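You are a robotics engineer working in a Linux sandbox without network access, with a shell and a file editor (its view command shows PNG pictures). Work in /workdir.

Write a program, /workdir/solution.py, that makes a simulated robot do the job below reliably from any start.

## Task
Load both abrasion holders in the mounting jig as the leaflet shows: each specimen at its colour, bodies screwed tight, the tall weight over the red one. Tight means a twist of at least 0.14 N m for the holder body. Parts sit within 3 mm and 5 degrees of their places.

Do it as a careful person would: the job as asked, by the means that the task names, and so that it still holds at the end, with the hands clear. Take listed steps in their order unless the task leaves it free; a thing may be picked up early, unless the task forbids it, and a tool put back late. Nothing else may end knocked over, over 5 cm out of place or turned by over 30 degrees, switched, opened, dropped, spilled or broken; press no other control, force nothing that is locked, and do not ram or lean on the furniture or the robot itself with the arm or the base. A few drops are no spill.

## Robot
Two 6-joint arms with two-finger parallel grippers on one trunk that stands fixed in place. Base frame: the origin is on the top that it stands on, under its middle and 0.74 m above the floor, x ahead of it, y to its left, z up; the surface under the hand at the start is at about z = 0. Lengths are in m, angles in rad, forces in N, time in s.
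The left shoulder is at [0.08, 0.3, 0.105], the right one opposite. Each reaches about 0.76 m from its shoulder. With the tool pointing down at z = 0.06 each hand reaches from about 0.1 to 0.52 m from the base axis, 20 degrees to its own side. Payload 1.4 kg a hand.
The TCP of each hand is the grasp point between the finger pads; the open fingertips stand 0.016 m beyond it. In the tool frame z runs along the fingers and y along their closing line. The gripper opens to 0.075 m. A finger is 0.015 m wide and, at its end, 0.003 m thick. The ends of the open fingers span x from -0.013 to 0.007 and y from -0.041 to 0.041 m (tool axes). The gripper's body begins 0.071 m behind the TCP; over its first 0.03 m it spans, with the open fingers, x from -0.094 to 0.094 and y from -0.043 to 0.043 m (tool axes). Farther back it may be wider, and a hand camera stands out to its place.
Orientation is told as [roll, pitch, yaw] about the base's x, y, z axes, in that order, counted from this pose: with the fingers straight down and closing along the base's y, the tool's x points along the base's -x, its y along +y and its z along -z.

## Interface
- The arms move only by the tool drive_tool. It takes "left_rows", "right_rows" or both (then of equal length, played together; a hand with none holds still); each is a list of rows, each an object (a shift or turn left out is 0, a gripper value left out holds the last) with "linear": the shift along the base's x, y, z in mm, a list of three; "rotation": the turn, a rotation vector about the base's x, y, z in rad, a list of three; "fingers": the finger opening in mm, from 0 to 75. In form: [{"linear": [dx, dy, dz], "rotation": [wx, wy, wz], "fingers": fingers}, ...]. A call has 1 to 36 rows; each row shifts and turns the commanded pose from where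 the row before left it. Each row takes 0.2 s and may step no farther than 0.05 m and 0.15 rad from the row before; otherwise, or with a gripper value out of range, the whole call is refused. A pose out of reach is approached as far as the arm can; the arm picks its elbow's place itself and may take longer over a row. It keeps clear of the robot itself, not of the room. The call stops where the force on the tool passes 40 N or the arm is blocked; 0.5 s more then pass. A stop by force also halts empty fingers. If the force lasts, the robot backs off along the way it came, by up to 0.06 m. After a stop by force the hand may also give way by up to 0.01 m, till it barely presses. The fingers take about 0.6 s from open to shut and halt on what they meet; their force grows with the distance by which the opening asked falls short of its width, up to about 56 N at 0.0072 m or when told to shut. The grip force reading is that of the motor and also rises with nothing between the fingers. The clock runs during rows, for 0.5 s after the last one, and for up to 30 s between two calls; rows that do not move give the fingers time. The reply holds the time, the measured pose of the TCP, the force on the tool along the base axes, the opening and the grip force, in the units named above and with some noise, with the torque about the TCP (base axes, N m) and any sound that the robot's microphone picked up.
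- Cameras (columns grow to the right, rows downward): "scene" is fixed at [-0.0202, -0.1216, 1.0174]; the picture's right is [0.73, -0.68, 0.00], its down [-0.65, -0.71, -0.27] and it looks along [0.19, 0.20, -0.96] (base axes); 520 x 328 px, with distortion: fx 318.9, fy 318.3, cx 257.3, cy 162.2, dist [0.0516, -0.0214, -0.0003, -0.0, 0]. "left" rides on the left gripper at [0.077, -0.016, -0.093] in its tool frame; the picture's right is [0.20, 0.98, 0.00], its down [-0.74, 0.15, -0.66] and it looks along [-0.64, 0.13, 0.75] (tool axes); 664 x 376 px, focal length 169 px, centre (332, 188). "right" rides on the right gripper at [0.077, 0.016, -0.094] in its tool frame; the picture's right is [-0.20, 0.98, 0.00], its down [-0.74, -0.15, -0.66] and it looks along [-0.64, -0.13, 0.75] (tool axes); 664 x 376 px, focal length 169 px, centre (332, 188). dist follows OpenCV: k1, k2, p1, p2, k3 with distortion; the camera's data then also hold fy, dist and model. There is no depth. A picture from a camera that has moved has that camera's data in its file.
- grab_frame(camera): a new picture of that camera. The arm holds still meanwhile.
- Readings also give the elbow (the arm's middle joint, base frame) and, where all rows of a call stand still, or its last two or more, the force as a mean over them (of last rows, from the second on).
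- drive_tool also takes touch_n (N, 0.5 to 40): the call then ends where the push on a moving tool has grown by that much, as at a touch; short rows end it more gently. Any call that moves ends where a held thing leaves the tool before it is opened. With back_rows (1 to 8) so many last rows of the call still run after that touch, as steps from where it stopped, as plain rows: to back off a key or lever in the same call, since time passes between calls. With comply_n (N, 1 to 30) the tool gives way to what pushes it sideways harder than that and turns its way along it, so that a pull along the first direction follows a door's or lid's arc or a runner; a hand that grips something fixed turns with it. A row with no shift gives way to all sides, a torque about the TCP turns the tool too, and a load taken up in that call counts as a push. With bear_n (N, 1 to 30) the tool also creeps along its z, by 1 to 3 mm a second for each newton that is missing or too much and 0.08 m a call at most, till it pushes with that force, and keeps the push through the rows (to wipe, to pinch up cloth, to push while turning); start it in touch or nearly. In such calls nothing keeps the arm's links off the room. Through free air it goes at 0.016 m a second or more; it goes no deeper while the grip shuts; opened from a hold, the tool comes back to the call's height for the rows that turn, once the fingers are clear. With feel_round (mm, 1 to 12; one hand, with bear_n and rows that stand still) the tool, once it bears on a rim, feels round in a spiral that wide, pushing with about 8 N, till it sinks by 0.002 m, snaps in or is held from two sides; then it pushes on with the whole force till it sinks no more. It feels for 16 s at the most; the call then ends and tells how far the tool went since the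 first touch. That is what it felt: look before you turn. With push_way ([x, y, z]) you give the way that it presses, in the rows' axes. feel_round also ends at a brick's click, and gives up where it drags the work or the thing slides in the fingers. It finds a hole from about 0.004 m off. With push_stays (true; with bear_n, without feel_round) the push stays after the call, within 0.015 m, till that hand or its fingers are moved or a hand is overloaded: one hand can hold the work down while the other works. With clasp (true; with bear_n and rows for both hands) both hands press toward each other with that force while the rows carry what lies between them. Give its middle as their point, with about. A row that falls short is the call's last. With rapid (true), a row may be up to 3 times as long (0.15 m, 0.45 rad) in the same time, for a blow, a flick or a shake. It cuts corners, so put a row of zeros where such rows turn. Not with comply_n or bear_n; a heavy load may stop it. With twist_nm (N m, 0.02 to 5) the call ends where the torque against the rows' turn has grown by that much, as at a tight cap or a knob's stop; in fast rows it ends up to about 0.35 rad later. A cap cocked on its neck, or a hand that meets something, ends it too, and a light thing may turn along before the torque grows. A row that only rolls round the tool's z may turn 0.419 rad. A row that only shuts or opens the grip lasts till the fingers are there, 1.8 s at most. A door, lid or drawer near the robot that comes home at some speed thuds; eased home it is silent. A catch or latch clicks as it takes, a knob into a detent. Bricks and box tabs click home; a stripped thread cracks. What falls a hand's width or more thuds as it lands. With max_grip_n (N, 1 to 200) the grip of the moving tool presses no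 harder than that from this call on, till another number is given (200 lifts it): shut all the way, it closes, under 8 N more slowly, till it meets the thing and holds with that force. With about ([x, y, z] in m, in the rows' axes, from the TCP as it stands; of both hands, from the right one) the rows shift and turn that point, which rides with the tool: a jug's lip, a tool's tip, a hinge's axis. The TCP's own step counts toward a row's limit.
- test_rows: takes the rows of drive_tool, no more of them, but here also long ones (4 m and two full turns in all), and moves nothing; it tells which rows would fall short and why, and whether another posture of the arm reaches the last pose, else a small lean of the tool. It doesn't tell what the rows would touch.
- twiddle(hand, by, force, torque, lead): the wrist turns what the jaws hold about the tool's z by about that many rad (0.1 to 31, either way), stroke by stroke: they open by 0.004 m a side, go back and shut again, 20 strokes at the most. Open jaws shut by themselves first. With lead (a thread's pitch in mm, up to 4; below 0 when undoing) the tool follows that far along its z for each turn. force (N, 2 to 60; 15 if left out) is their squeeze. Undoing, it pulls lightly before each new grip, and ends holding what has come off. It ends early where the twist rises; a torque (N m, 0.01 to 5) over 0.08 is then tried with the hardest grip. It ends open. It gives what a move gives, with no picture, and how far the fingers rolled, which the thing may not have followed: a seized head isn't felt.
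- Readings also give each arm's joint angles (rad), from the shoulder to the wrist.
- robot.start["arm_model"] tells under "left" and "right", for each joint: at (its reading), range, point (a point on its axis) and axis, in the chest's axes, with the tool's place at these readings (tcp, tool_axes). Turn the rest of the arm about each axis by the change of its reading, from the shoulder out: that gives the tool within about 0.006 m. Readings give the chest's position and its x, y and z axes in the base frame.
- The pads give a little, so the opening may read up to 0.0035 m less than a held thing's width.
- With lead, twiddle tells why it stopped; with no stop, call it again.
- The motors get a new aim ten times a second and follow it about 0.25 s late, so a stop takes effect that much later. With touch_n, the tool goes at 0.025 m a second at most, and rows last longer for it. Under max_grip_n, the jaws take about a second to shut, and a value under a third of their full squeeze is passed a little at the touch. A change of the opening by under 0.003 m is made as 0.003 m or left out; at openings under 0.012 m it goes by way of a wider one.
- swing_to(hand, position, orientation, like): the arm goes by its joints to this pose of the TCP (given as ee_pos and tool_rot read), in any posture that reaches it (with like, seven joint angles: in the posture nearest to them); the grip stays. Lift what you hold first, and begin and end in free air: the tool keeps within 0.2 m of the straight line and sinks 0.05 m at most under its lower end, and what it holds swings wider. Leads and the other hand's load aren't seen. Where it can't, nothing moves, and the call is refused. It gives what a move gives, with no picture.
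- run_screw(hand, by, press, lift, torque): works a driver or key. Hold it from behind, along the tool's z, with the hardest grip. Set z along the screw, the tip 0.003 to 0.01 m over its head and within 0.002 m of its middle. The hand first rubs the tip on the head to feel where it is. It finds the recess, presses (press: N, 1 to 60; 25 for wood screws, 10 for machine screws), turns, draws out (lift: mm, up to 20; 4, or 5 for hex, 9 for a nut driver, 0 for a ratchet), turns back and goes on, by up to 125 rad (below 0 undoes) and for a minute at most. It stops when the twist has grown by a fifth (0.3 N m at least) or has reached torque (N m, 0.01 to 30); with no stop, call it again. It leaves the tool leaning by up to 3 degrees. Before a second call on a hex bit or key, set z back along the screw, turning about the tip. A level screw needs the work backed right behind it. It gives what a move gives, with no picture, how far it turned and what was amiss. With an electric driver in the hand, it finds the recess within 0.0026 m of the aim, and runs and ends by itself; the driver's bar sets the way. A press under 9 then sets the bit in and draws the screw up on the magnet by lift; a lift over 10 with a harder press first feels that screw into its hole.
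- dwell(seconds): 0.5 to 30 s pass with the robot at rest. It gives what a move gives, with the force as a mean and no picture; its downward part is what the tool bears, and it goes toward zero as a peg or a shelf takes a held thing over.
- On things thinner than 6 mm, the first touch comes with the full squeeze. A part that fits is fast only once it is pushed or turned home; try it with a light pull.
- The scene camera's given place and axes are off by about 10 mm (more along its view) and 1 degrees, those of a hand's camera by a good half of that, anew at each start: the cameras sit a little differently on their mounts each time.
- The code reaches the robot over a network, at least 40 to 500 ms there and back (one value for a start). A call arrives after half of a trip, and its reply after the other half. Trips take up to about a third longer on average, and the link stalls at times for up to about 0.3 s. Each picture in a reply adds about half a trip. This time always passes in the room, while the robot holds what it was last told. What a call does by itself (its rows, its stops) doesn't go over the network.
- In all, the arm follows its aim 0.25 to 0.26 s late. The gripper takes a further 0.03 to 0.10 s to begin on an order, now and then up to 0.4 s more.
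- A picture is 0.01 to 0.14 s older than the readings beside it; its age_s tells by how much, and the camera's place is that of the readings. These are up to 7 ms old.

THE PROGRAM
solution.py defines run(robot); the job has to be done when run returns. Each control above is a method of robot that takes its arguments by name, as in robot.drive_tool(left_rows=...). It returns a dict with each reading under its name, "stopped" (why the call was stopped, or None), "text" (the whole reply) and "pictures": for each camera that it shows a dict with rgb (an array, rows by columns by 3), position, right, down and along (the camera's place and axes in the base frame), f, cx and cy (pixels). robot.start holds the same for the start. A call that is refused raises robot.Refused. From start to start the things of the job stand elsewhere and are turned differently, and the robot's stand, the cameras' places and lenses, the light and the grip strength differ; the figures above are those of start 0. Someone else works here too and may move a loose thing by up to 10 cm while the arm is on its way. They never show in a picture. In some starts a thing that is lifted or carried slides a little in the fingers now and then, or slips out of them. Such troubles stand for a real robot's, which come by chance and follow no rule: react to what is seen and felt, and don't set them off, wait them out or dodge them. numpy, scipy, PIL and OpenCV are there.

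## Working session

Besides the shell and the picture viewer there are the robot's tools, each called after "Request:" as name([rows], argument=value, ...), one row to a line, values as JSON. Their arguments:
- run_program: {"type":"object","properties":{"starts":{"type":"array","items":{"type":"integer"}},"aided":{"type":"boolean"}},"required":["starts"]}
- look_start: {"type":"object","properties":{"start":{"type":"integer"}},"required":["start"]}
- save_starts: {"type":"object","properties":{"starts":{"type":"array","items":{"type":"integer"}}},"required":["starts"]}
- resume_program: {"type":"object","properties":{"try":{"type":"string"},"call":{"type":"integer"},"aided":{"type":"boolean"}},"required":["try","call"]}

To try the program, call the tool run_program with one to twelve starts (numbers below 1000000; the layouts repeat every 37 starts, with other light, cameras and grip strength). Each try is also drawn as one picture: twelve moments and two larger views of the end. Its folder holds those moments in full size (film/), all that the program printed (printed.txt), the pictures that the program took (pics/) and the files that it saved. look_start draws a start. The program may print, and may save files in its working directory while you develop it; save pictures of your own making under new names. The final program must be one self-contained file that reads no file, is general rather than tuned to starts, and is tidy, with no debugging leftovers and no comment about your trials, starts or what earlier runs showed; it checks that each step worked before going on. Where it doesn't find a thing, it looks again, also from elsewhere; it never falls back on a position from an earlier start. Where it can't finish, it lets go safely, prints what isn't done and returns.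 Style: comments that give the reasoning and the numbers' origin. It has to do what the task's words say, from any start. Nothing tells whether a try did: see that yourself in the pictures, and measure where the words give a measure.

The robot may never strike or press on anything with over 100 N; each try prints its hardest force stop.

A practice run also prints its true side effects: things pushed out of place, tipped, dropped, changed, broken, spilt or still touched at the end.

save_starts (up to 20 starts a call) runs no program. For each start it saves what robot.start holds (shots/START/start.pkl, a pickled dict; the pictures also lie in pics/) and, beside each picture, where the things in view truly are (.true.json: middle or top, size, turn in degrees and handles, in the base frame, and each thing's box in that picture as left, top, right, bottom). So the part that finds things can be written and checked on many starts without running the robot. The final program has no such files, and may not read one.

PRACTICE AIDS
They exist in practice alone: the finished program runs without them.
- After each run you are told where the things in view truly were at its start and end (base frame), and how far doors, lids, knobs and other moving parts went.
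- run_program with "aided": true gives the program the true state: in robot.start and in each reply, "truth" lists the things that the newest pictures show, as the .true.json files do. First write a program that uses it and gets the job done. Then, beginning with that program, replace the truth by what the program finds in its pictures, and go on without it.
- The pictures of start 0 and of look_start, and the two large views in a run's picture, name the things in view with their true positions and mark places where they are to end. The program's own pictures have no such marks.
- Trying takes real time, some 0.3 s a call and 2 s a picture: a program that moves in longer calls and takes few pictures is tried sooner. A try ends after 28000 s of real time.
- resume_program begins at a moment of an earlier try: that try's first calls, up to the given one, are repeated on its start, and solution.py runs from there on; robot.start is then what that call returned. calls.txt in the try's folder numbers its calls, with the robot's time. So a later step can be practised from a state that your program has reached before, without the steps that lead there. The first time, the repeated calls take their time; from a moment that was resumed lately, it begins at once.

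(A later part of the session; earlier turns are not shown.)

```bash
cd /workdir; sed -n 296,312p src/g_job.py; cat src/a_base.py
```

```text
        part, hold = arm.held, HOLDS[arm.held.kind]
        spots, stances = self.free_spots(arm, part.kind, tuple(g[None] for g in self.in_hand(arm)))
        costs = np.array([cost[0] for cost, _ in stances]) + (0 if spot is None else 50 * np.linalg.norm(spots - spot, axis=1))
        if not np.isfinite(costs).any():
            raise Trouble(f"there is no place to set the {part.kind} down")
        spot, R = spots[costs.argmin()], stances[costs.argmin()][1][0]
        self.travel(arm, arm.solve(*tool_pose(self.in_hand(arm), spot + hold.lift * MM * UP, R)))
        self.watch(arm)
        arm.move(arm.line(*tool_pose(self.in_hand(arm), spot + 0.007 * UP, R)), pace=0.4, rest=3)
        for push in PUSHES[:2]:
            arm.press(part.frame().p[2] + 0.002, push)
        frame = part.frame()
        self.let_go(arm, hold.wide * MM)
        part.put(self.belief, frame.p * [1, 1, 0], about_z(yaw_of(frame.R)), lying(0.002, 0.1 * (part.kind == "ring")))
        self.lift(arm, hold.lift * MM)

    def fetch(self, part, station):
"""Load two abrasion holders in their mounting jig, as the leaflet shows."""
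from collections import namedtuple

import cv2
import numpy as np
from scipy.spatial import ConvexHull
from scipy.spatial.transform import Rotation

MM = 0.001
UP = np.array([0.0, 0.0, 1.0])
FINGERS_DOWN = np.diag([-1.0, 1.0, -1.0])   # the tool's axes at roll = pitch = yaw = 0


# ---------------------------------------------------------------------------- geometry

def turn(w):
    """Rotation matrices of rotation vectors."""
    w = np.asarray(w, float)
    return Rotation.from_rotvec(w.reshape(-1, 3)).as_matrix().reshape(w.shape + (3,))


def turn_of(R):
    """Rotation vectors of rotation matrices."""
    return Rotation.from_matrix(R.reshape(-1, 3, 3)).as_rotvec().reshape(R.shape[:-1])


def about_z(angle):
    return turn(np.multiply.outer(angle, UP))


def yaw_of(R):
    return np.arctan2(R[1, 0] - R[0, 1], R[0, 0] + R[1, 1])


def wrap(angle, period=2 * np.pi):
    return (angle + period / 2) % period - period / 2


def unit(v):
    return v / (np.linalg.norm(v, axis=-1, keepdims=True) + 1e-12)


def apply(R, v):
    return (R @ v[..., None])[..., 0]


def twists(point, R):
    """Shifts along and turns about the axes R at a point, as six twists at the origin."""
    J = np.zeros((6, 6))
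    J[:3, :3] = J[3:, 3:] = R
    J[:3, 3:] = np.cross(point, R.T).T
    return J


# A pose, with the twist that a change of each entry of the belief gives it.
Frame = namedtuple("Frame", "p R J")


def attach(parent, p, R, entries, belief):
    """The frame at (p, R) in the parent, corrected by six entries of the belief."""
    error = belief.x[entries]
    place = parent.p + parent.R @ (p + error[:3])
    J = parent.J.copy()
    J[:, entries] += twists(place, parent.R)
    return Frame(place, parent.R @ turn(error[3:]) @ R, J)


class Belief:
    """One Kalman filter over the errors of both arms and the poses of all things."""

    SIZE = 240

    def __init__(self):
        self.x = np.zeros(self.SIZE)
        self.P = np.zeros((self.SIZE, self.SIZE))
        self.used = 0

    def add(self, sigma):
        entries = np.arange(self.used, self.used + len(sigma))
        self.used += len(sigma)
        self.reset(entries, sigma)
        return entries

    def reset(self, entries, sigma):
        self.fade(entries, np.zeros(len(entries)), sigma)

    def fade(self, entries, keep, sigma):
        """Keep a share of what is known of these entries; the rest is noise of size sigma."""
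        self.x[entries] *= keep
        self.P[entries] *= keep[:, None]
        self.P[:, entries] *= keep
        self.P[entries, entries] += (1 - keep ** 2) * np.square(sigma)

    def loosen(self, entries, sigma):
        self.P[entries, entries] += np.square(sigma)

    def copy(self):
        return self.x.copy(), self.P.copy()

    def restore(self, copy):
        self.x, self.P = copy[0].copy(), copy[1].copy()

    def measure(self, J, miss, sigma):
        gain = np.linalg.solve(J @ self.P @ J.T + np.eye(len(J)) * sigma ** 2, J @ self.P).T
        self.x += gain @ miss
        self.P -= gain @ J @ self.P

    def frame(self, posture=None):
        """The table: the root of all frames."""
        return Frame(np.zeros(3), np.eye(3), np.zeros((6, self.SIZE)))


# ---------------------------------------------------------------------------- the arms' model

class Chain:
    """Kinematics of one arm as its readings tell them, for many postures at once."""

    def __init__(self, model, chest):
        moving = [i for i, (low, high) in enumerate(model["range"]) if high > low]
        self.moving = moving
        self.zero = np.array(model["at"])[moving]
        self.limits = np.array(model["range"])[moving]
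        self.points = np.array(model["point"])[moving] + chest
        self.axes = unit(np.array(model["axis"])[moving])
        self.tcp = np.array(model["tcp"]) + chest
        self.tool = Rotation.from_matrix(np.array(model["tool_axes"]).T).as_matrix()
        self.cross = np.cross(np.eye(3), self.axes[:, None])
        self.foot = self.points[0] * [1, 1, 0]

    def forward(self, q):
        """TCP, tool axes, and a point and the axis of each joint."""
        angle = (q - self.zero)[..., None, None]
        steps = np.eye(3) + np.sin(angle) * self.cross + (1 - np.cos(angle)) * (self.cross @ self.cross)
        R, shift, points, axes = np.eye(3), np.zeros(q.shape[:-1] + (3,)), [], []
        for i in range(6):
            points.append(R @ self.points[i] + shift)
            R = R @ steps[..., i, :, :]
            axes.append(R @ self.axes[i])
            shift = points[-1] - R @ self.points[i]
        return R @ self.tcp + shift, R @ self.tool, np.stack(points, -2), np.stack(axes, -2)

    def inverse(self, p, R, seed=None):
        """Joint angles for tool poses (Newton's method), and which of them could be solved."""
        p = np.broadcast_to(p, np.broadcast_shapes(p.shape, R.shape[:-1]))
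        if seed is None:
            # Elbow up and wrist unflipped, as the arm starts; turned toward the pose.
            away = p - self.foot
            bearing = np.arctan2(away[..., 1], away[..., 0])
            roll = wrap(bearing - np.arctan2(-R[..., 0, 1], R[..., 1, 1]))
            side = self.axes[0, 2]
            seed = np.stack(np.broadcast_arrays(side * bearing, 0.3, 1.3, 1.2, np.pi / 2, side * roll), -1)
        q = np.array(np.broadcast_to(seed, p.shape[:-1] + (6,)))
        for _ in range(14):
            at, axes_at, points, axes = self.forward(q)
            miss = np.concatenate([p - at, turn_of(R @ np.swapaxes(axes_at, -1, -2))], -1)
            if np.abs(miss).max() < 1e-6:
                break
            Jt = np.concatenate([np.cross(axes, at[..., None, :] - points), axes], -1)
            normal = Jt @ np.swapaxes(Jt, -1, -2) + 1e-6 * np.eye(6)
            step = np.linalg.solve(normal, Jt @ miss[..., None])[..., 0]
            q += step / np.maximum(1, np.abs(step).max(-1, keepdims=True) / 0.4)
        return q, np.abs(miss).max(-1) < 1e-4

    def room(self, q):
        """The angle left to the nearest joint limit."""
        return np.minimum(q - self.limits[:, 0], self.limits[:, 1] - q).min(-1)

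    def torques(self, q, payload=0.0):
        """Gravity's torque on each joint (N m), from rough masses at elbow, wrist and gripper."""
        p, R, points, axes = self.forward(q)
        torque = np.zeros(q.shape)
        for mass, place, carried_by in ((1.4, points[..., 2, :], 2), (1.0, points[..., 3, :], 3),
                                        (0.9, p + R @ [-0.035, 0, -0.11], 6), (payload, p, 6)):
            torque[..., :carried_by] -= 9.81 * mass * np.cross(axes, place[..., None, :] - points)[..., :carried_by, 2]
        return torque


# What is read of an arm at one moment; side tells which way each joint last moved (-1 to 1).
Posture = namedtuple("Posture", "arm q side opening payload")


class ArmModel:
    """Where a hand and its camera truly are, given the readings and the belief."""

    # What the fixed errors leave unexplained, per joint; it changes as the joint moves.
    DRIFT = np.array([1.2, 1.0, 1.0, 1.5, 2.0, 2.5]) * 1e-3

    def __init__(self, name, start, belief):
        self.name, self.belief = name, belief
        self.chain = Chain(start["arm_model"][name], np.array([0, 0, round(start["chest position"][2], 3)]))
        p, R = self.read_pose(start)
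        picture = start["pictures"][name]
        self.mount = R.T @ (picture["position"] - p), R.T @ camera_axes(picture)
        self.posture = Posture(self, self.chain.zero, np.zeros(6), start[name + "_gripper_width"], 0.0)
        # Priors: the hands lie 2 to 6 degrees from their readings, shared out over the joints'
        # zeros, their sag (rad per N m), their play and the stand; the cameras are 5 mm and
        # half a degree off on their mounts.
        self.offset = belief.add([0.025] * 6)
        self.sag = belief.add([0, 0.004, 0.005, 0.01, 0.01, 0.01])
        self.play = belief.add([0.002] * 6)
        self.stand = belief.add([0.008, 0.004, 0.003] + [0.015] * 3)
        self.lens = belief.add([0.005] * 3 + [0.007] * 3)
        self.drift = belief.add(self.DRIFT)

    def read_pose(self, reply):
        rot = Rotation.from_euler("xyz", reply[self.name + "_tool_rot"])
        return np.array(reply[self.name + "_ee_pos"]), rot.as_matrix() @ FINGERS_DOWN

    def errors(self, posture):
        """The entries of the belief that add to the joints' readings, each with its factor."""
        return ((self.offset, 1), (self.sag, self.chain.torques(posture.q, posture.payload)),
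                (self.play, -posture.side), (self.drift, 1))

    def bend(self, posture):
        return sum(self.belief.x[entries] * factor for entries, factor in self.errors(posture))

    def footing(self):
        return attach(self.belief.frame(), self.chain.foot, np.eye(3), self.stand, self.belief)

    def truly(self, posture):
        """Like Chain.forward, but with all that is known of the arm's errors."""
        stand, foot = self.footing(), self.chain.foot
        p, R, points, axes = self.chain.forward(posture.q + self.bend(posture))
        return stand.p + (p - foot) @ stand.R.T, stand.R @ R, stand.p + (points - foot) @ stand.R.T, axes @ stand.R.T

    def reach(self, p, R, seed=None):
        """The readings at which the tool truly has these poses, and the room left to the limits."""
        stand = self.footing()
        bent, solved = self.chain.inverse((p - stand.p) @ stand.R + self.chain.foot, stand.R.T @ R, seed)
        q = bent
        for _ in range(2):
            q = bent - self.bend(self.posture._replace(q=q))
        return q, np.where(solved, self.chain.room(q), -1)

    def frame(self, posture=None):
        """The tool's true frame, now or in an earlier posture."""
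        if posture is None or posture.arm is not self:
            posture = self.posture
        p, R, points, axes = self.truly(posture)
        J = self.footing().J
        for entries, factor in self.errors(posture):
            J[:, entries] = np.vstack([np.cross(points, axes).T, axes.T]) * factor
        return Frame(p, R, J)

    def camera(self, posture=None):
        return attach(self.frame(posture), *self.mount, self.lens, self.belief)


def camera_axes(picture):
    axes = np.array([picture["right"], picture["down"], picture["along"]]).T
    return Rotation.from_matrix(axes).as_matrix()
```

```bash
cd /workdir; cat src/b_shapes.py src/c_vision.py
```

```text
from a_base import *  # dev


# ---------------------------------------------------------------------------- shapes

def ring_of(radius, z, n, centre=(0, 0), phase=0.0):
    a = phase + np.arange(n) * 2 * np.pi / n
    return np.c_[centre[0] + radius * np.cos(a), centre[1] + radius * np.sin(a), np.full(n, float(z))]


def hexagon(flats, z, centre=(0, 0)):
    """Corners of a hexagon that wide across its flats, one of them along y."""
    return ring_of(flats / np.sqrt(3), z, 6, centre, np.pi / 6)


def rectangle(length, width, z, centre=(0, 0)):
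    corners = np.array([[-1, -1], [1, -1], [1, 1], [-1, 1]]) * [length / 2, width / 2] + centre
    return np.c_[corners, np.full(4, float(z))]


def faces(*corners):
    """The planes (normal, offset) that bound the convex hull of corners given in mm."""
    return np.unique(ConvexHull(np.vstack(corners) * MM).equations.round(6), axis=0)


class Shape:
    """The edges that a thing shows and the convex pieces, some with a hole, that it fills (mm)."""

    def __init__(self):
        self.points, self.ways = np.zeros((0, 3)), np.zeros((0, 3))
        self.walls, self.pieces, self.corners = [], [], np.zeros((0, 3))

    def edge(self, points, ways):
        self.points = np.vstack([self.points, points * MM])
        self.ways = np.vstack([self.ways, np.broadcast_to(unit(ways), points.shape)])

    def line(self, a, b, n):
        a, b = np.array(a, float), np.array(b, float)
        self.edge(a + np.outer((np.arange(n) + 1) / (n + 1), b - a), b - a)

    def outline(self, corners, counts):
        for i, corner in enumerate(corners):
            self.line(corners[i - 1], corner, counts[i % len(counts)])

    def circle(self, radius, z, n, centre=(0, 0)):
        self.edge(ring_of(radius, z, n, centre), ring_of(1, 0, n, phase=np.pi / 2))

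    def piece(self, *corners, hole=None):
        self.pieces.append((faces(*corners), hole))
        self.corners = np.vstack([self.corners, np.vstack(corners) * MM])

    def lathe(self, outside, bore=(), centre=(0, 0), n=36):
        """A turned part from its outer and inner profile, each a list of (radius, height)."""
        for radius, z in (*outside, *bore):
            self.circle(radius, z, n if radius > 13 else n // 2, centre)
        hole = None
        if bore:
            radius, bottom = max(bore)[0], min(z for _, z in bore)
            hole = faces(ring_of(radius, bottom - 0.5, 20, centre), ring_of(radius, 200, 20, centre))
        for (r0, z0), (r1, z1) in zip(outside, outside[1:]):
            if z1 > z0:
                self.piece(ring_of(r0, z0, 20, centre), ring_of(r1, z1, 20, centre), hole=hole)
            if z1 > z0 + 5:
                self.walls.append(np.array([*centre, r0, z0, r1, z1]) * MM)
        return self

    def edges_from(self, eye):
        """Points on the edges and their directions, with the round walls' outlines seen from eye."""
        points, ways = [self.points], [self.ways]
        for x, y, r0, z0, r1, z1 in self.walls:
            dx, dy = eye[0] - x, eye[1] - y
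            cosine = (r0 + (r1 - r0) * (eye[2] - z0) / (z1 - z0)) / np.hypot(dx, dy)
            if abs(cosine) < 0.9:
                along = np.linspace(0.15, 0.85, 3 + int((z1 - z0 + 0.0013) / 0.004))
                for a in np.arctan2(dy, dx) + np.arccos(cosine) * np.array([-1, 1]):
                    low, high = (np.array([x + r * np.cos(a), y + r * np.sin(a), z]) for r, z in ((r0, z0), (r1, z1)))
                    points.append(low + np.outer(along, high - low))
                    ways.append(np.tile(unit(high - low), (len(along), 1)))
        return np.vstack(points), np.vstack(ways)

    def distance(self, points):
        """How far the points are from the shape, at least."""
        return np.min([(points @ planes[:, :3].T + planes[:, 3]).max(-1) for planes, _ in self.pieces], 0)

    def hides(self, points, eye, grow):
        """Which points the shape, grown by so much, hides from the eye."""
        low, high = self.corners.min(0), self.corners.max(0)
        rays, middle = unit(eye - points), (low + high) / 2 - points
        passing = middle - rays * (middle * rays).sum(1, keepdims=True).clip(0)
        near = np.linalg.norm(passing, axis=1) < np.linalg.norm(high - low) / 2 + 0.002
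        if not near.any():
            return near
        points = points[near]

        def span(planes, grow):
            depth = points @ planes[:, :3].T + planes[:, 3] - grow
            rate = (eye - points) @ planes[:, :3].T
            at = -depth / np.where(np.abs(rate) < 1e-9, 1e-9, rate)
            return np.where(rate <= -1e-9, at, 0).max(1).clip(0), np.where(rate > -1e-9, at, 1).min(1).clip(max=1)

        hidden = np.zeros(len(points), bool)
        for planes, hole in self.pieces:
            enter, leave = span(planes, grow)
            hit = enter < leave
            if hole is not None and hit.any():
                free_from, free_to = span(hole, -grow)
                hit &= (enter < free_from) | (leave > free_to)
            hidden |= hit
        near[near] = hidden
        return near


# All sizes are in mm, measured in close pictures of the hand cameras. A thing's origin is the
# middle of its underside; x runs along the jig and the board, y away from the robot.

def jig_shape():
    """A plate with two hexagonal pockets, a label before each, and four screws."""
    jig = Shape()
    jig.piece(rectangle(230, 115.8, 0), rectangle(230, 115.8, 11))
    for z in (0, 11):
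        jig.outline(rectangle(230, 115.8, z), (14, 28))
    for x in (-55, 55):
        at = (x, 8)
        jig.piece(hexagon(66, 11, at), hexagon(66, 16.8, at), hole=faces(hexagon(53.6, 0, at), hexagon(53.6, 99, at)))
        for flats in (53.6, 66):
            for z in (11, 16.8):
                jig.outline(hexagon(flats, z, at), (4,))
        jig.outline(rectangle(25.8, 13.8, 12.1, (x - 20, -44)), (3, 6))
        for y in (-46.1, 46.1):
            jig.circle(4.3, 14.3, 6, (np.sign(x) * 103.2, y))
    return jig


def board_shape():
    """A plate with two sleeves for the spindles."""
    board = Shape()
    board.piece(rectangle(180, 120, 0), rectangle(180, 120, 8.5))
    for z in (0, 8.5):
        board.outline(rectangle(180, 120, z), (16, 24))
    for y in (-30, 30):
        board.lathe([(10.8, 8.5), (10.8, 33.4)], [(6.3, 33.4)], centre=(62, y), n=16)
    return board


def ring_shape():
    """A threaded collar on a hexagon, with a lip inside that carries the specimen."""
    ring = Shape().lathe([(22.4, 5.9), (22.4, 15.2)], [(19.6, 14.7), (19.6, 1.6), (14.3, 1.6)])
    ring.piece(hexagon(50.1, 0), hexagon(50.1, 5.9), hole=ring.pieces[0][1])
    for z in (0, 5.9):
        ring.outline(hexagon(50.1, z), (6,))
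    return ring


def finger_shape(side):
    """A finger in the tool's axes, with its pad at y = 0: it grows thicker and wider upward."""
    finger = Shape()
    levels = [np.array([(6.5, 0, z), (6.5, side * thick, z), (far, side * thick, z), (far, 0, z)])
              for z, thick, far in ((16, 2.6, -5.9), (-10.9, 7.4, -25.9), (-50, 23.7, -55), (-71, 27, -45))]
    for low, high in zip(levels, levels[1:]):
        finger.piece(low, high)
    for corner, level, n in ((1, 0, 12), (1, 1, 16), (3, 0, 12), (3, 1, 12)):
        finger.line(levels[level][corner], levels[level + 1][corner], n)
    finger.line(levels[0][0], levels[0][3], 5)
    finger.line(levels[0][0], levels[0][1], 2)
    return finger


def block(*corners):
    shape = Shape()
    shape.piece(*corners)
    return shape


SHAPES = {
    "jig": jig_shape(),
    "board": board_shape(),
    "leaflet": block(rectangle(420, 193, 0), rectangle(420, 6, 265)),
    "ring": ring_shape(),
    "specimen": Shape().lathe([(18.7, 0), (18.7, 2)]),
    "foam": Shape().lathe([(18.7, 0), (18.7, 3)]),
    "insert": Shape().lathe([(18.5, 0), (18.5, 3.5), (7.35, 3.5), (7.35, 15.3), (6.5, 20)]),
    "body": Shape().lathe([(27.6, 0), (27.6, 18.3), (11.95, 26.3), (11.95, 48)], [(5.3, 46.8)]),
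    "spindle": Shape().lathe([(4.9, 0), (4.9, 39.8), (8.5, 39.8), (8.5, 54), (4.9, 54), (4.9, 91.2), (3.3, 95)]),
    "low weight": Shape().lathe([(26.8, 0), (26.8, 19.6)], [(6.2, 18.2)]),
    "tall weight": Shape().lathe([(26.8, 0), (26.8, 30.7)], [(6.2, 29.3)]),
    ("finger", 1): finger_shape(1),
    ("finger", -1): finger_shape(-1),
    "palm": block(rectangle(80, 125, -62, (-25, 0)), rectangle(100, 125, -140, (-25, 0))),
}
from b_shapes import *  # dev


# ---------------------------------------------------------------------------- things and pictures

class Thing:
    """A shape at a pose in its parent's frame: on the table, on another thing or in a hand."""

    def __init__(self, kind, belief):
        self.kind, self.shape, self.belief = kind, SHAPES[kind], belief
        self.entries = belief.add([0] * 6)
        self.swell = belief.add([0])
        self.parent, self.last_place = None, np.array([0.3, 0, 0])      # not found yet

    def put(self, parent, p, R, sigma):
        self.parent, self.p, self.R = parent, np.array(p, float), R
        self.belief.reset(self.entries, sigma)
        # Blur and glare move edges by about 0.3 mm, so the thing looks too large or too small,
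        # and that must not be taken for its distance.
        self.belief.reset(self.swell, [0.0008 / np.ptp(self.shape.corners[:, 0])])

    def forget(self):
        self.parent, self.last_place = None, self.frame().p * [1, 1, 0]

    def hand_over(self, parent, sigma):
        """Leave the thing where it is, but let it belong to another frame from now on."""
        own, new = self.frame(), parent.frame()
        self.put(parent, (own.p - new.p) @ new.R, new.R.T @ own.R, sigma)

    def frame(self, posture=None):
        return attach(self.parent.frame(posture), self.p, self.R, self.entries, self.belief)


class HandPart:
    """A finger (side 1 or -1) or the gripper's body (side 0)."""

    def __init__(self, arm, side):
        self.parent, self.side = arm, side
        self.kind = ("finger", side) if side else "palm"
        self.shape, self.swell = SHAPES[self.kind], []

    def frame(self, posture):
        tool = self.parent.frame(posture)
        return tool._replace(p=tool.p + tool.R[:, 1] * self.side * posture.opening / 2)


def sample(image, pixels, how=cv2.INTER_LINEAR, border=cv2.BORDER_CONSTANT):
    pixels = pixels.astype(np.float32).clip(-999, 9999)
    return cv2.remap(image, pixels[..., 0], pixels[..., 1], how, borderMode=border)


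Fit = namedtuple("Fit", "quality points shift gain step spread")
NO_FIT = Fit(0.0, 0, 0.0, None, None, None)


class View:
    """A hand camera's picture, and the fitting of known shapes to its edges."""

    def __init__(self, picture, posture):
        self.posture, self.arm, self.belief = posture, posture.arm, posture.arm.belief
        self.focal = picture["f"]
        self.centre = np.array([picture["cx"], picture["cy"]]) - 0.5    # pixel middles are whole numbers
        self.image = cv2.GaussianBlur(picture["rgb"].astype(np.float32), (0, 0), 0.6)
        self.size = np.array(self.image.shape[1::-1])
        self.hand = [HandPart(self.arm, side) for side in (1, -1, 0)]
        self.layers = {}

    def camera(self):
        return self.arm.camera(self.posture)

    def project(self, local):
        return local[..., :2] / np.maximum(local[..., 2:], 0.005) * self.focal + self.centre

    def pixels(self, points):
        camera = self.camera()
        return self.project((points - camera.p) @ camera.R)

    def on_level(self, pixel, z):
        """Where a pixel's ray meets the height z, and the area (m2) that the pixel covers there."""
        camera = self.camera()
        ray = camera.R @ np.append((pixel - self.centre) / self.focal, 1)
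        depth = (camera.p[2] - z) / max(-ray[2], 1e-3)
        return camera.p + depth * ray, (depth / self.focal) ** 2 / max(-ray[2], 1e-3)

    def pin(self, thing, point, pixel):
        """Tell the belief that this point of the thing shows at that pixel."""
        camera, frame = self.camera(), thing.frame(self.posture)
        at = frame.p + frame.R @ point
        local = (at - camera.p) @ camera.R
        pull = np.c_[np.eye(2), -local[:2] / local[2]] @ camera.R.T * self.focal / local[2]
        self.belief.measure(np.c_[pull, np.cross(at, pull)] @ (frame.J - camera.J), pixel - self.project(local), 1.5)

    def tints(self):
        """Logarithms of red over green, blue over green and brightness, less those of the table.

        Taking the green table as the reference removes the camera's colour cast and exposure.
        """
        if "tints" not in self.layers:
            r, g, b = np.log(self.image + 12).transpose(2, 0, 1)
            tints = np.dstack([r - g, b - g, (r + g + b) / 3])
            near = tints[:self.size[1] // 2:3, ::3].reshape(-1, 3)      # the half that looks down
            green = (near[:, :2] < -0.06).all(1)
            table = np.median(near[green], 0) if green.sum() > 300 else np.array([-0.2, -0.2, 5.0])
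            self.layers["tints"] = (tints - table).astype(np.float32)
        return self.layers["tints"]

    def mask(self, colour):
        """Which pixels have that colour; the limits lie about halfway between the colours."""
        if colour not in self.layers:
            red, blue, light = self.tints().transpose(2, 0, 1)
            if colour == "table":
                mask = (red + blue < 0.2) & (np.abs(red - blue) < 0.13) & (light > -1.1)
            elif colour == "odd":
                # Chrome mirrors the table's colour, but it isn't as even as the table.
                rough = cv2.morphologyEx(light, cv2.MORPH_GRADIENT, np.ones((3, 3))) > 0.2
                mask = rough | (self.mask("table") == 0)
            elif colour == "red":
                mask = (red > 0.5) & (red - blue > 0.25) & (blue > -0.02)
            elif colour == "blue":
                mask = (blue > 0.3) & (blue - red > 0.23)
            elif colour == "yellow":
                mask = (red > 0.18) & (red - blue > 0.25) & (blue < 0.05)
            else:
                mask = light < -0.55
            self.layers[colour] = mask.astype(np.float32)
        return self.layers[colour]

    def free(self):
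        """Which pixels the hand leaves free."""
        if "free" not in self.layers:
            camera = self.camera()
            pixels = np.stack(np.meshgrid(*(np.arange(2, n, 4) for n in self.size)), -1)
            rays = np.dstack([(pixels - self.centre) / self.focal, np.ones(pixels.shape[:2])])
            free = self.visible(camera.p + 0.5 * rays.reshape(-1, 3) @ camera.R.T, ()).reshape(pixels.shape[:2])
            self.layers["free"] = cv2.resize(free.astype(np.float32), tuple(self.size), interpolation=cv2.INTER_NEAREST)
        return self.layers["free"]

    def spots(self, colour):
        """Middle pixel, place and area of each patch of a colour, taken as lying 15 mm high."""
        mask = self.mask(colour)
        _, _, stats, middles = cv2.connectedComponentsWithStats(mask.astype(np.uint8))
        found = []
        for count, pixel in zip(stats[1:, cv2.CC_STAT_AREA], middles[1:]):
            place, area = self.on_level(pixel, 0.015)
            if count >= 6 and np.linalg.norm(place - self.camera().p) < 0.6:
                found.append((pixel, place, area * count))
        return found

    def ways(self, blur):
        """Thin edges as (cos, sin) of twice their normal's angle: clutter cancels when blurred."""
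        if 0 not in self.layers:
            gx, gy = (cv2.Scharr(self.image, -1, dx, 1 - dx) / 32 for dx in (1, 0))
            xx, yy, xy = (cv2.GaussianBlur((a * b).mean(2), (0, 0), 0.5) for a, b in ((gx, gx), (gy, gy), (gx, gy)))
            power = xx + yy + 1e-3
            crest = power / cv2.dilate(power, np.ones((3, 3)))
            # Chrome against the table and black on black give weak edges, so all edges that
            # stand out from the grain count alike.
            grain = max(4 * np.median(power), 4.0)
            self.layers[0] = np.dstack([xx - yy, 2 * xy]) * (crest / (power + grain))[..., None]
        if blur not in self.layers:
            self.layers[blur] = cv2.GaussianBlur(self.layers[0], (0, 0), blur)
        return self.layers[blur]

    def visible(self, points, others, own=None, camera=None):
        """Which points (table frame) lie in the picture, hidden by neither the hand nor the things."""
        camera = camera or self.camera()
        local = (points - camera.p) @ camera.R
        pixels = self.project(local)
        seen = (local[:, 2] > 0.02) & (pixels > 3).all(1) & (pixels < self.size - 4).all(1)
        for other in (*self.hand, *others):
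            if other is not own and seen.any():
                frame = other.frame(self.posture)
                seen[seen] = ~other.shape.hides((points[seen] - frame.p) @ frame.R, (camera.p - frame.p) @ frame.R,
                                                0.001 if other in self.hand else 0.0005)
        return seen

    def edges(self, thing, frame, camera, others):
        """The thing's visible edge points and their directions, in the camera's axes."""
        eye = (camera.p - frame.p) @ frame.R
        points, ways = thing.shape.edges_from(eye)
        keep = ~thing.shape.hides(points, eye, -0.0002)
        points, ways = points[keep] @ frame.R.T + frame.p, ways[keep] @ frame.R.T
        keep = self.visible(points, others, thing, camera)
        nearer = self.belief.x[thing.swell].sum() * self.middle(thing, frame, camera)
        return (points[keep] - camera.p) @ camera.R - nearer, ways[keep] @ camera.R

    def middle(self, thing, frame, camera):
        return (frame.p + frame.R @ thing.shape.corners.mean(0) - camera.p) @ camera.R

    def normals(self, points, ways):
        return unit(np.cross(points, ways)[..., :2])

    def agreement(self, points, normals, blur):
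        """How well the picture's edges follow the model's, point by point (1 at the most)."""
        doubled = np.stack([normals[..., 0] ** 2 - normals[..., 1] ** 2, 2 * normals[..., 0] * normals[..., 1]], -1)
        return (sample(self.ways(blur), self.project(points)) * doubled).sum(-1)

    def offsets(self, pixels, normals, reach):
        """The distance (px) along each normal to the best edge within reach, and its weight."""
        steps = np.arange(-reach - 1, reach + 1.1, 0.25)
        line = pixels[:, None] + steps[:, None] * normals[:, None]
        beside = normals[:, None, ::-1] * [0.8, -0.8]
        profile = sum(sample(self.image, line + k * beside, cv2.INTER_CUBIC, cv2.BORDER_REPLICATE) for k in (-1, 0, 1)) / 3
        slope, steps = np.linalg.norm(profile[:, 6:] - profile[:, :-6], axis=2), steps[4:-4]
        before, at, after = slope[:, :-2], slope[:, 1:-1], slope[:, 2:]
        worth = np.sqrt(at) * ((at >= before) & (at > after)) * np.exp(-0.5 * (steps / reach) ** 2)
        best = np.arange(len(pixels)), worth.argmax(1)
        bend = np.minimum(before[best] - 2 * at[best] + after[best], -1e-6)
        weight = (worth[best] > 0) * at[best] ** 2 / (at[best] ** 2 + 20 ** 2)
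        return steps[best[1]] + (0.125 * (before[best] - after[best]) / bend).clip(-0.25, 0.25), weight

    def fit(self, thing, others=()):
        """Search the poses that the belief allows for the one at which the thing's edges match.

        The pose relative to the camera is written as six standard deviations (step), so that the
        same search serves a thing on the table, a thing in the fingers and an uncalibrated camera.
        """
        camera, frame = self.camera(), thing.frame(self.posture)
        points, ways = self.edges(thing, frame, camera, others)
        if len(points) < 15:
            return NO_FIT
        pivot = points.mean(0)
        pivot_at = camera.p + camera.R @ pivot
        J = np.linalg.solve(twists(pivot_at, camera.R), frame.J - camera.J)
        J[:3, thing.swell] -= self.middle(thing, frame, camera)[:, None]
        # The added floor stands for the errors of the shapes, which no number of pictures removes.
        root = np.linalg.cholesky(J @ self.belief.P @ J.T + np.diag([1e-4] * 3 + [7e-4] * 3) ** 2)

        def moved(points, ways, step):
            motion = step @ root.T
            Rt = np.swapaxes(turn(motion[..., 3:]), -1, -2)
            return (points - pivot) @ Rt + pivot + motion[..., None, :3], ways @ Rt

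        def slopes(points, normals):
            pull = np.c_[normals, -(normals * points[:, :2]).sum(1) / points[:, 2]] * self.focal / points[:, 2:]
            return np.c_[pull, np.cross(points - pivot, pull)] @ root

        def refine(points, ways, step):
            for reach in (2.5, 2, 1.5, 1.25, 1.25):
                at, along = moved(points, ways, step)
                normals = self.normals(at, along)
                miss, weight = self.offsets(self.project(at), normals, reach)
                # Neighbouring points err alike: all of them count as 60 points of 0.35 px at most.
                weight *= min(1, 60 / len(at)) / 0.35 ** 2
                A, change = slopes(at, normals), np.zeros(6)
                for _ in range(3):
                    robust = weight / (1 + ((miss - A @ change) / (0.35 * reach)) ** 2)
                    information = np.eye(6) + A.T @ (A * robust[:, None])
                    change = np.linalg.solve(information, A.T @ (robust * miss) - step)
                step = step + change
            at, along = moved(points, ways, step)
            quality = self.agreement(at[None], self.normals(at, along), 0.4).mean()
            return quality - 0.002 * step @ step, quality, step, information

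        # Coarse to fine: keep the best poses and scatter new ones round them, ever closer.
        A = slopes(points, self.normals(points, ways))
        sizes, directions = np.linalg.eigh(A.T @ A / len(A))
        sizes = np.sqrt(sizes.clip(1e-9))       # px per standard deviation
        few = np.linspace(0, len(points) - 1, min(len(points), 140)).astype(int)
        random, beam = np.random.default_rng(0), np.zeros((1, 6))
        scatter = 1.4 * np.ones(6)
        count = int(np.clip(60 * np.prod(1 + sizes / 1.5), 200, 4000))
        for blur in (8, 5, 3, 2, 1.3, 0.8):
            if blur <= max(0.5 * sizes.max(), 0.8):
                steps = beam[np.arange(count) % len(beam)]
                steps[len(beam):] += (random.standard_normal((count - len(beam), 6)) * scatter) @ directions.T
                at, along = moved(points[few], ways[few], steps)
                score = self.agreement(at, self.normals(at, along), blur).mean(1) * max(blur, 1) - 0.002 * (steps ** 2).sum(1)
                beam = steps[np.argsort(-score)[:count // 25]]
                scatter = np.minimum(0.7 * blur / sizes, 0.5)
        starts = [beam[0]]
        for step in beam:
            if len(starts) < 3 and all(np.sqrt(np.mean((A @ (step - s)) ** 2)) > 1.2 for s in starts):
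                starts.append(step)
        step = max((refine(points, ways, s) for s in starts), key=lambda result: result[0])[2]

        if np.abs(A @ step).max() > 3:      # far from the guess, other edges are in sight
            motion = root @ step
            back = turn(-motion[3:])
            shifted = camera._replace(p=pivot_at - camera.R @ back @ (pivot + motion[:3]), R=camera.R @ back)
            points, ways = self.edges(thing, frame, shifted, others)
            if len(points) < 15:
                return NO_FIT
            points, ways = (points - pivot - motion[:3]) @ back.T + pivot, ways @ back.T
        _, quality, step, information = refine(points, ways, step)
        gain = np.linalg.solve(root, J @ self.belief.P).T
        return Fit(quality, len(points), np.linalg.norm(step), gain, step, np.linalg.inv(information))

    def accept(self, fit):
        self.belief.x += fit.gain @ fit.step
        self.belief.P -= fit.gain @ (np.eye(6) - fit.spread) @ fit.gain.T
```

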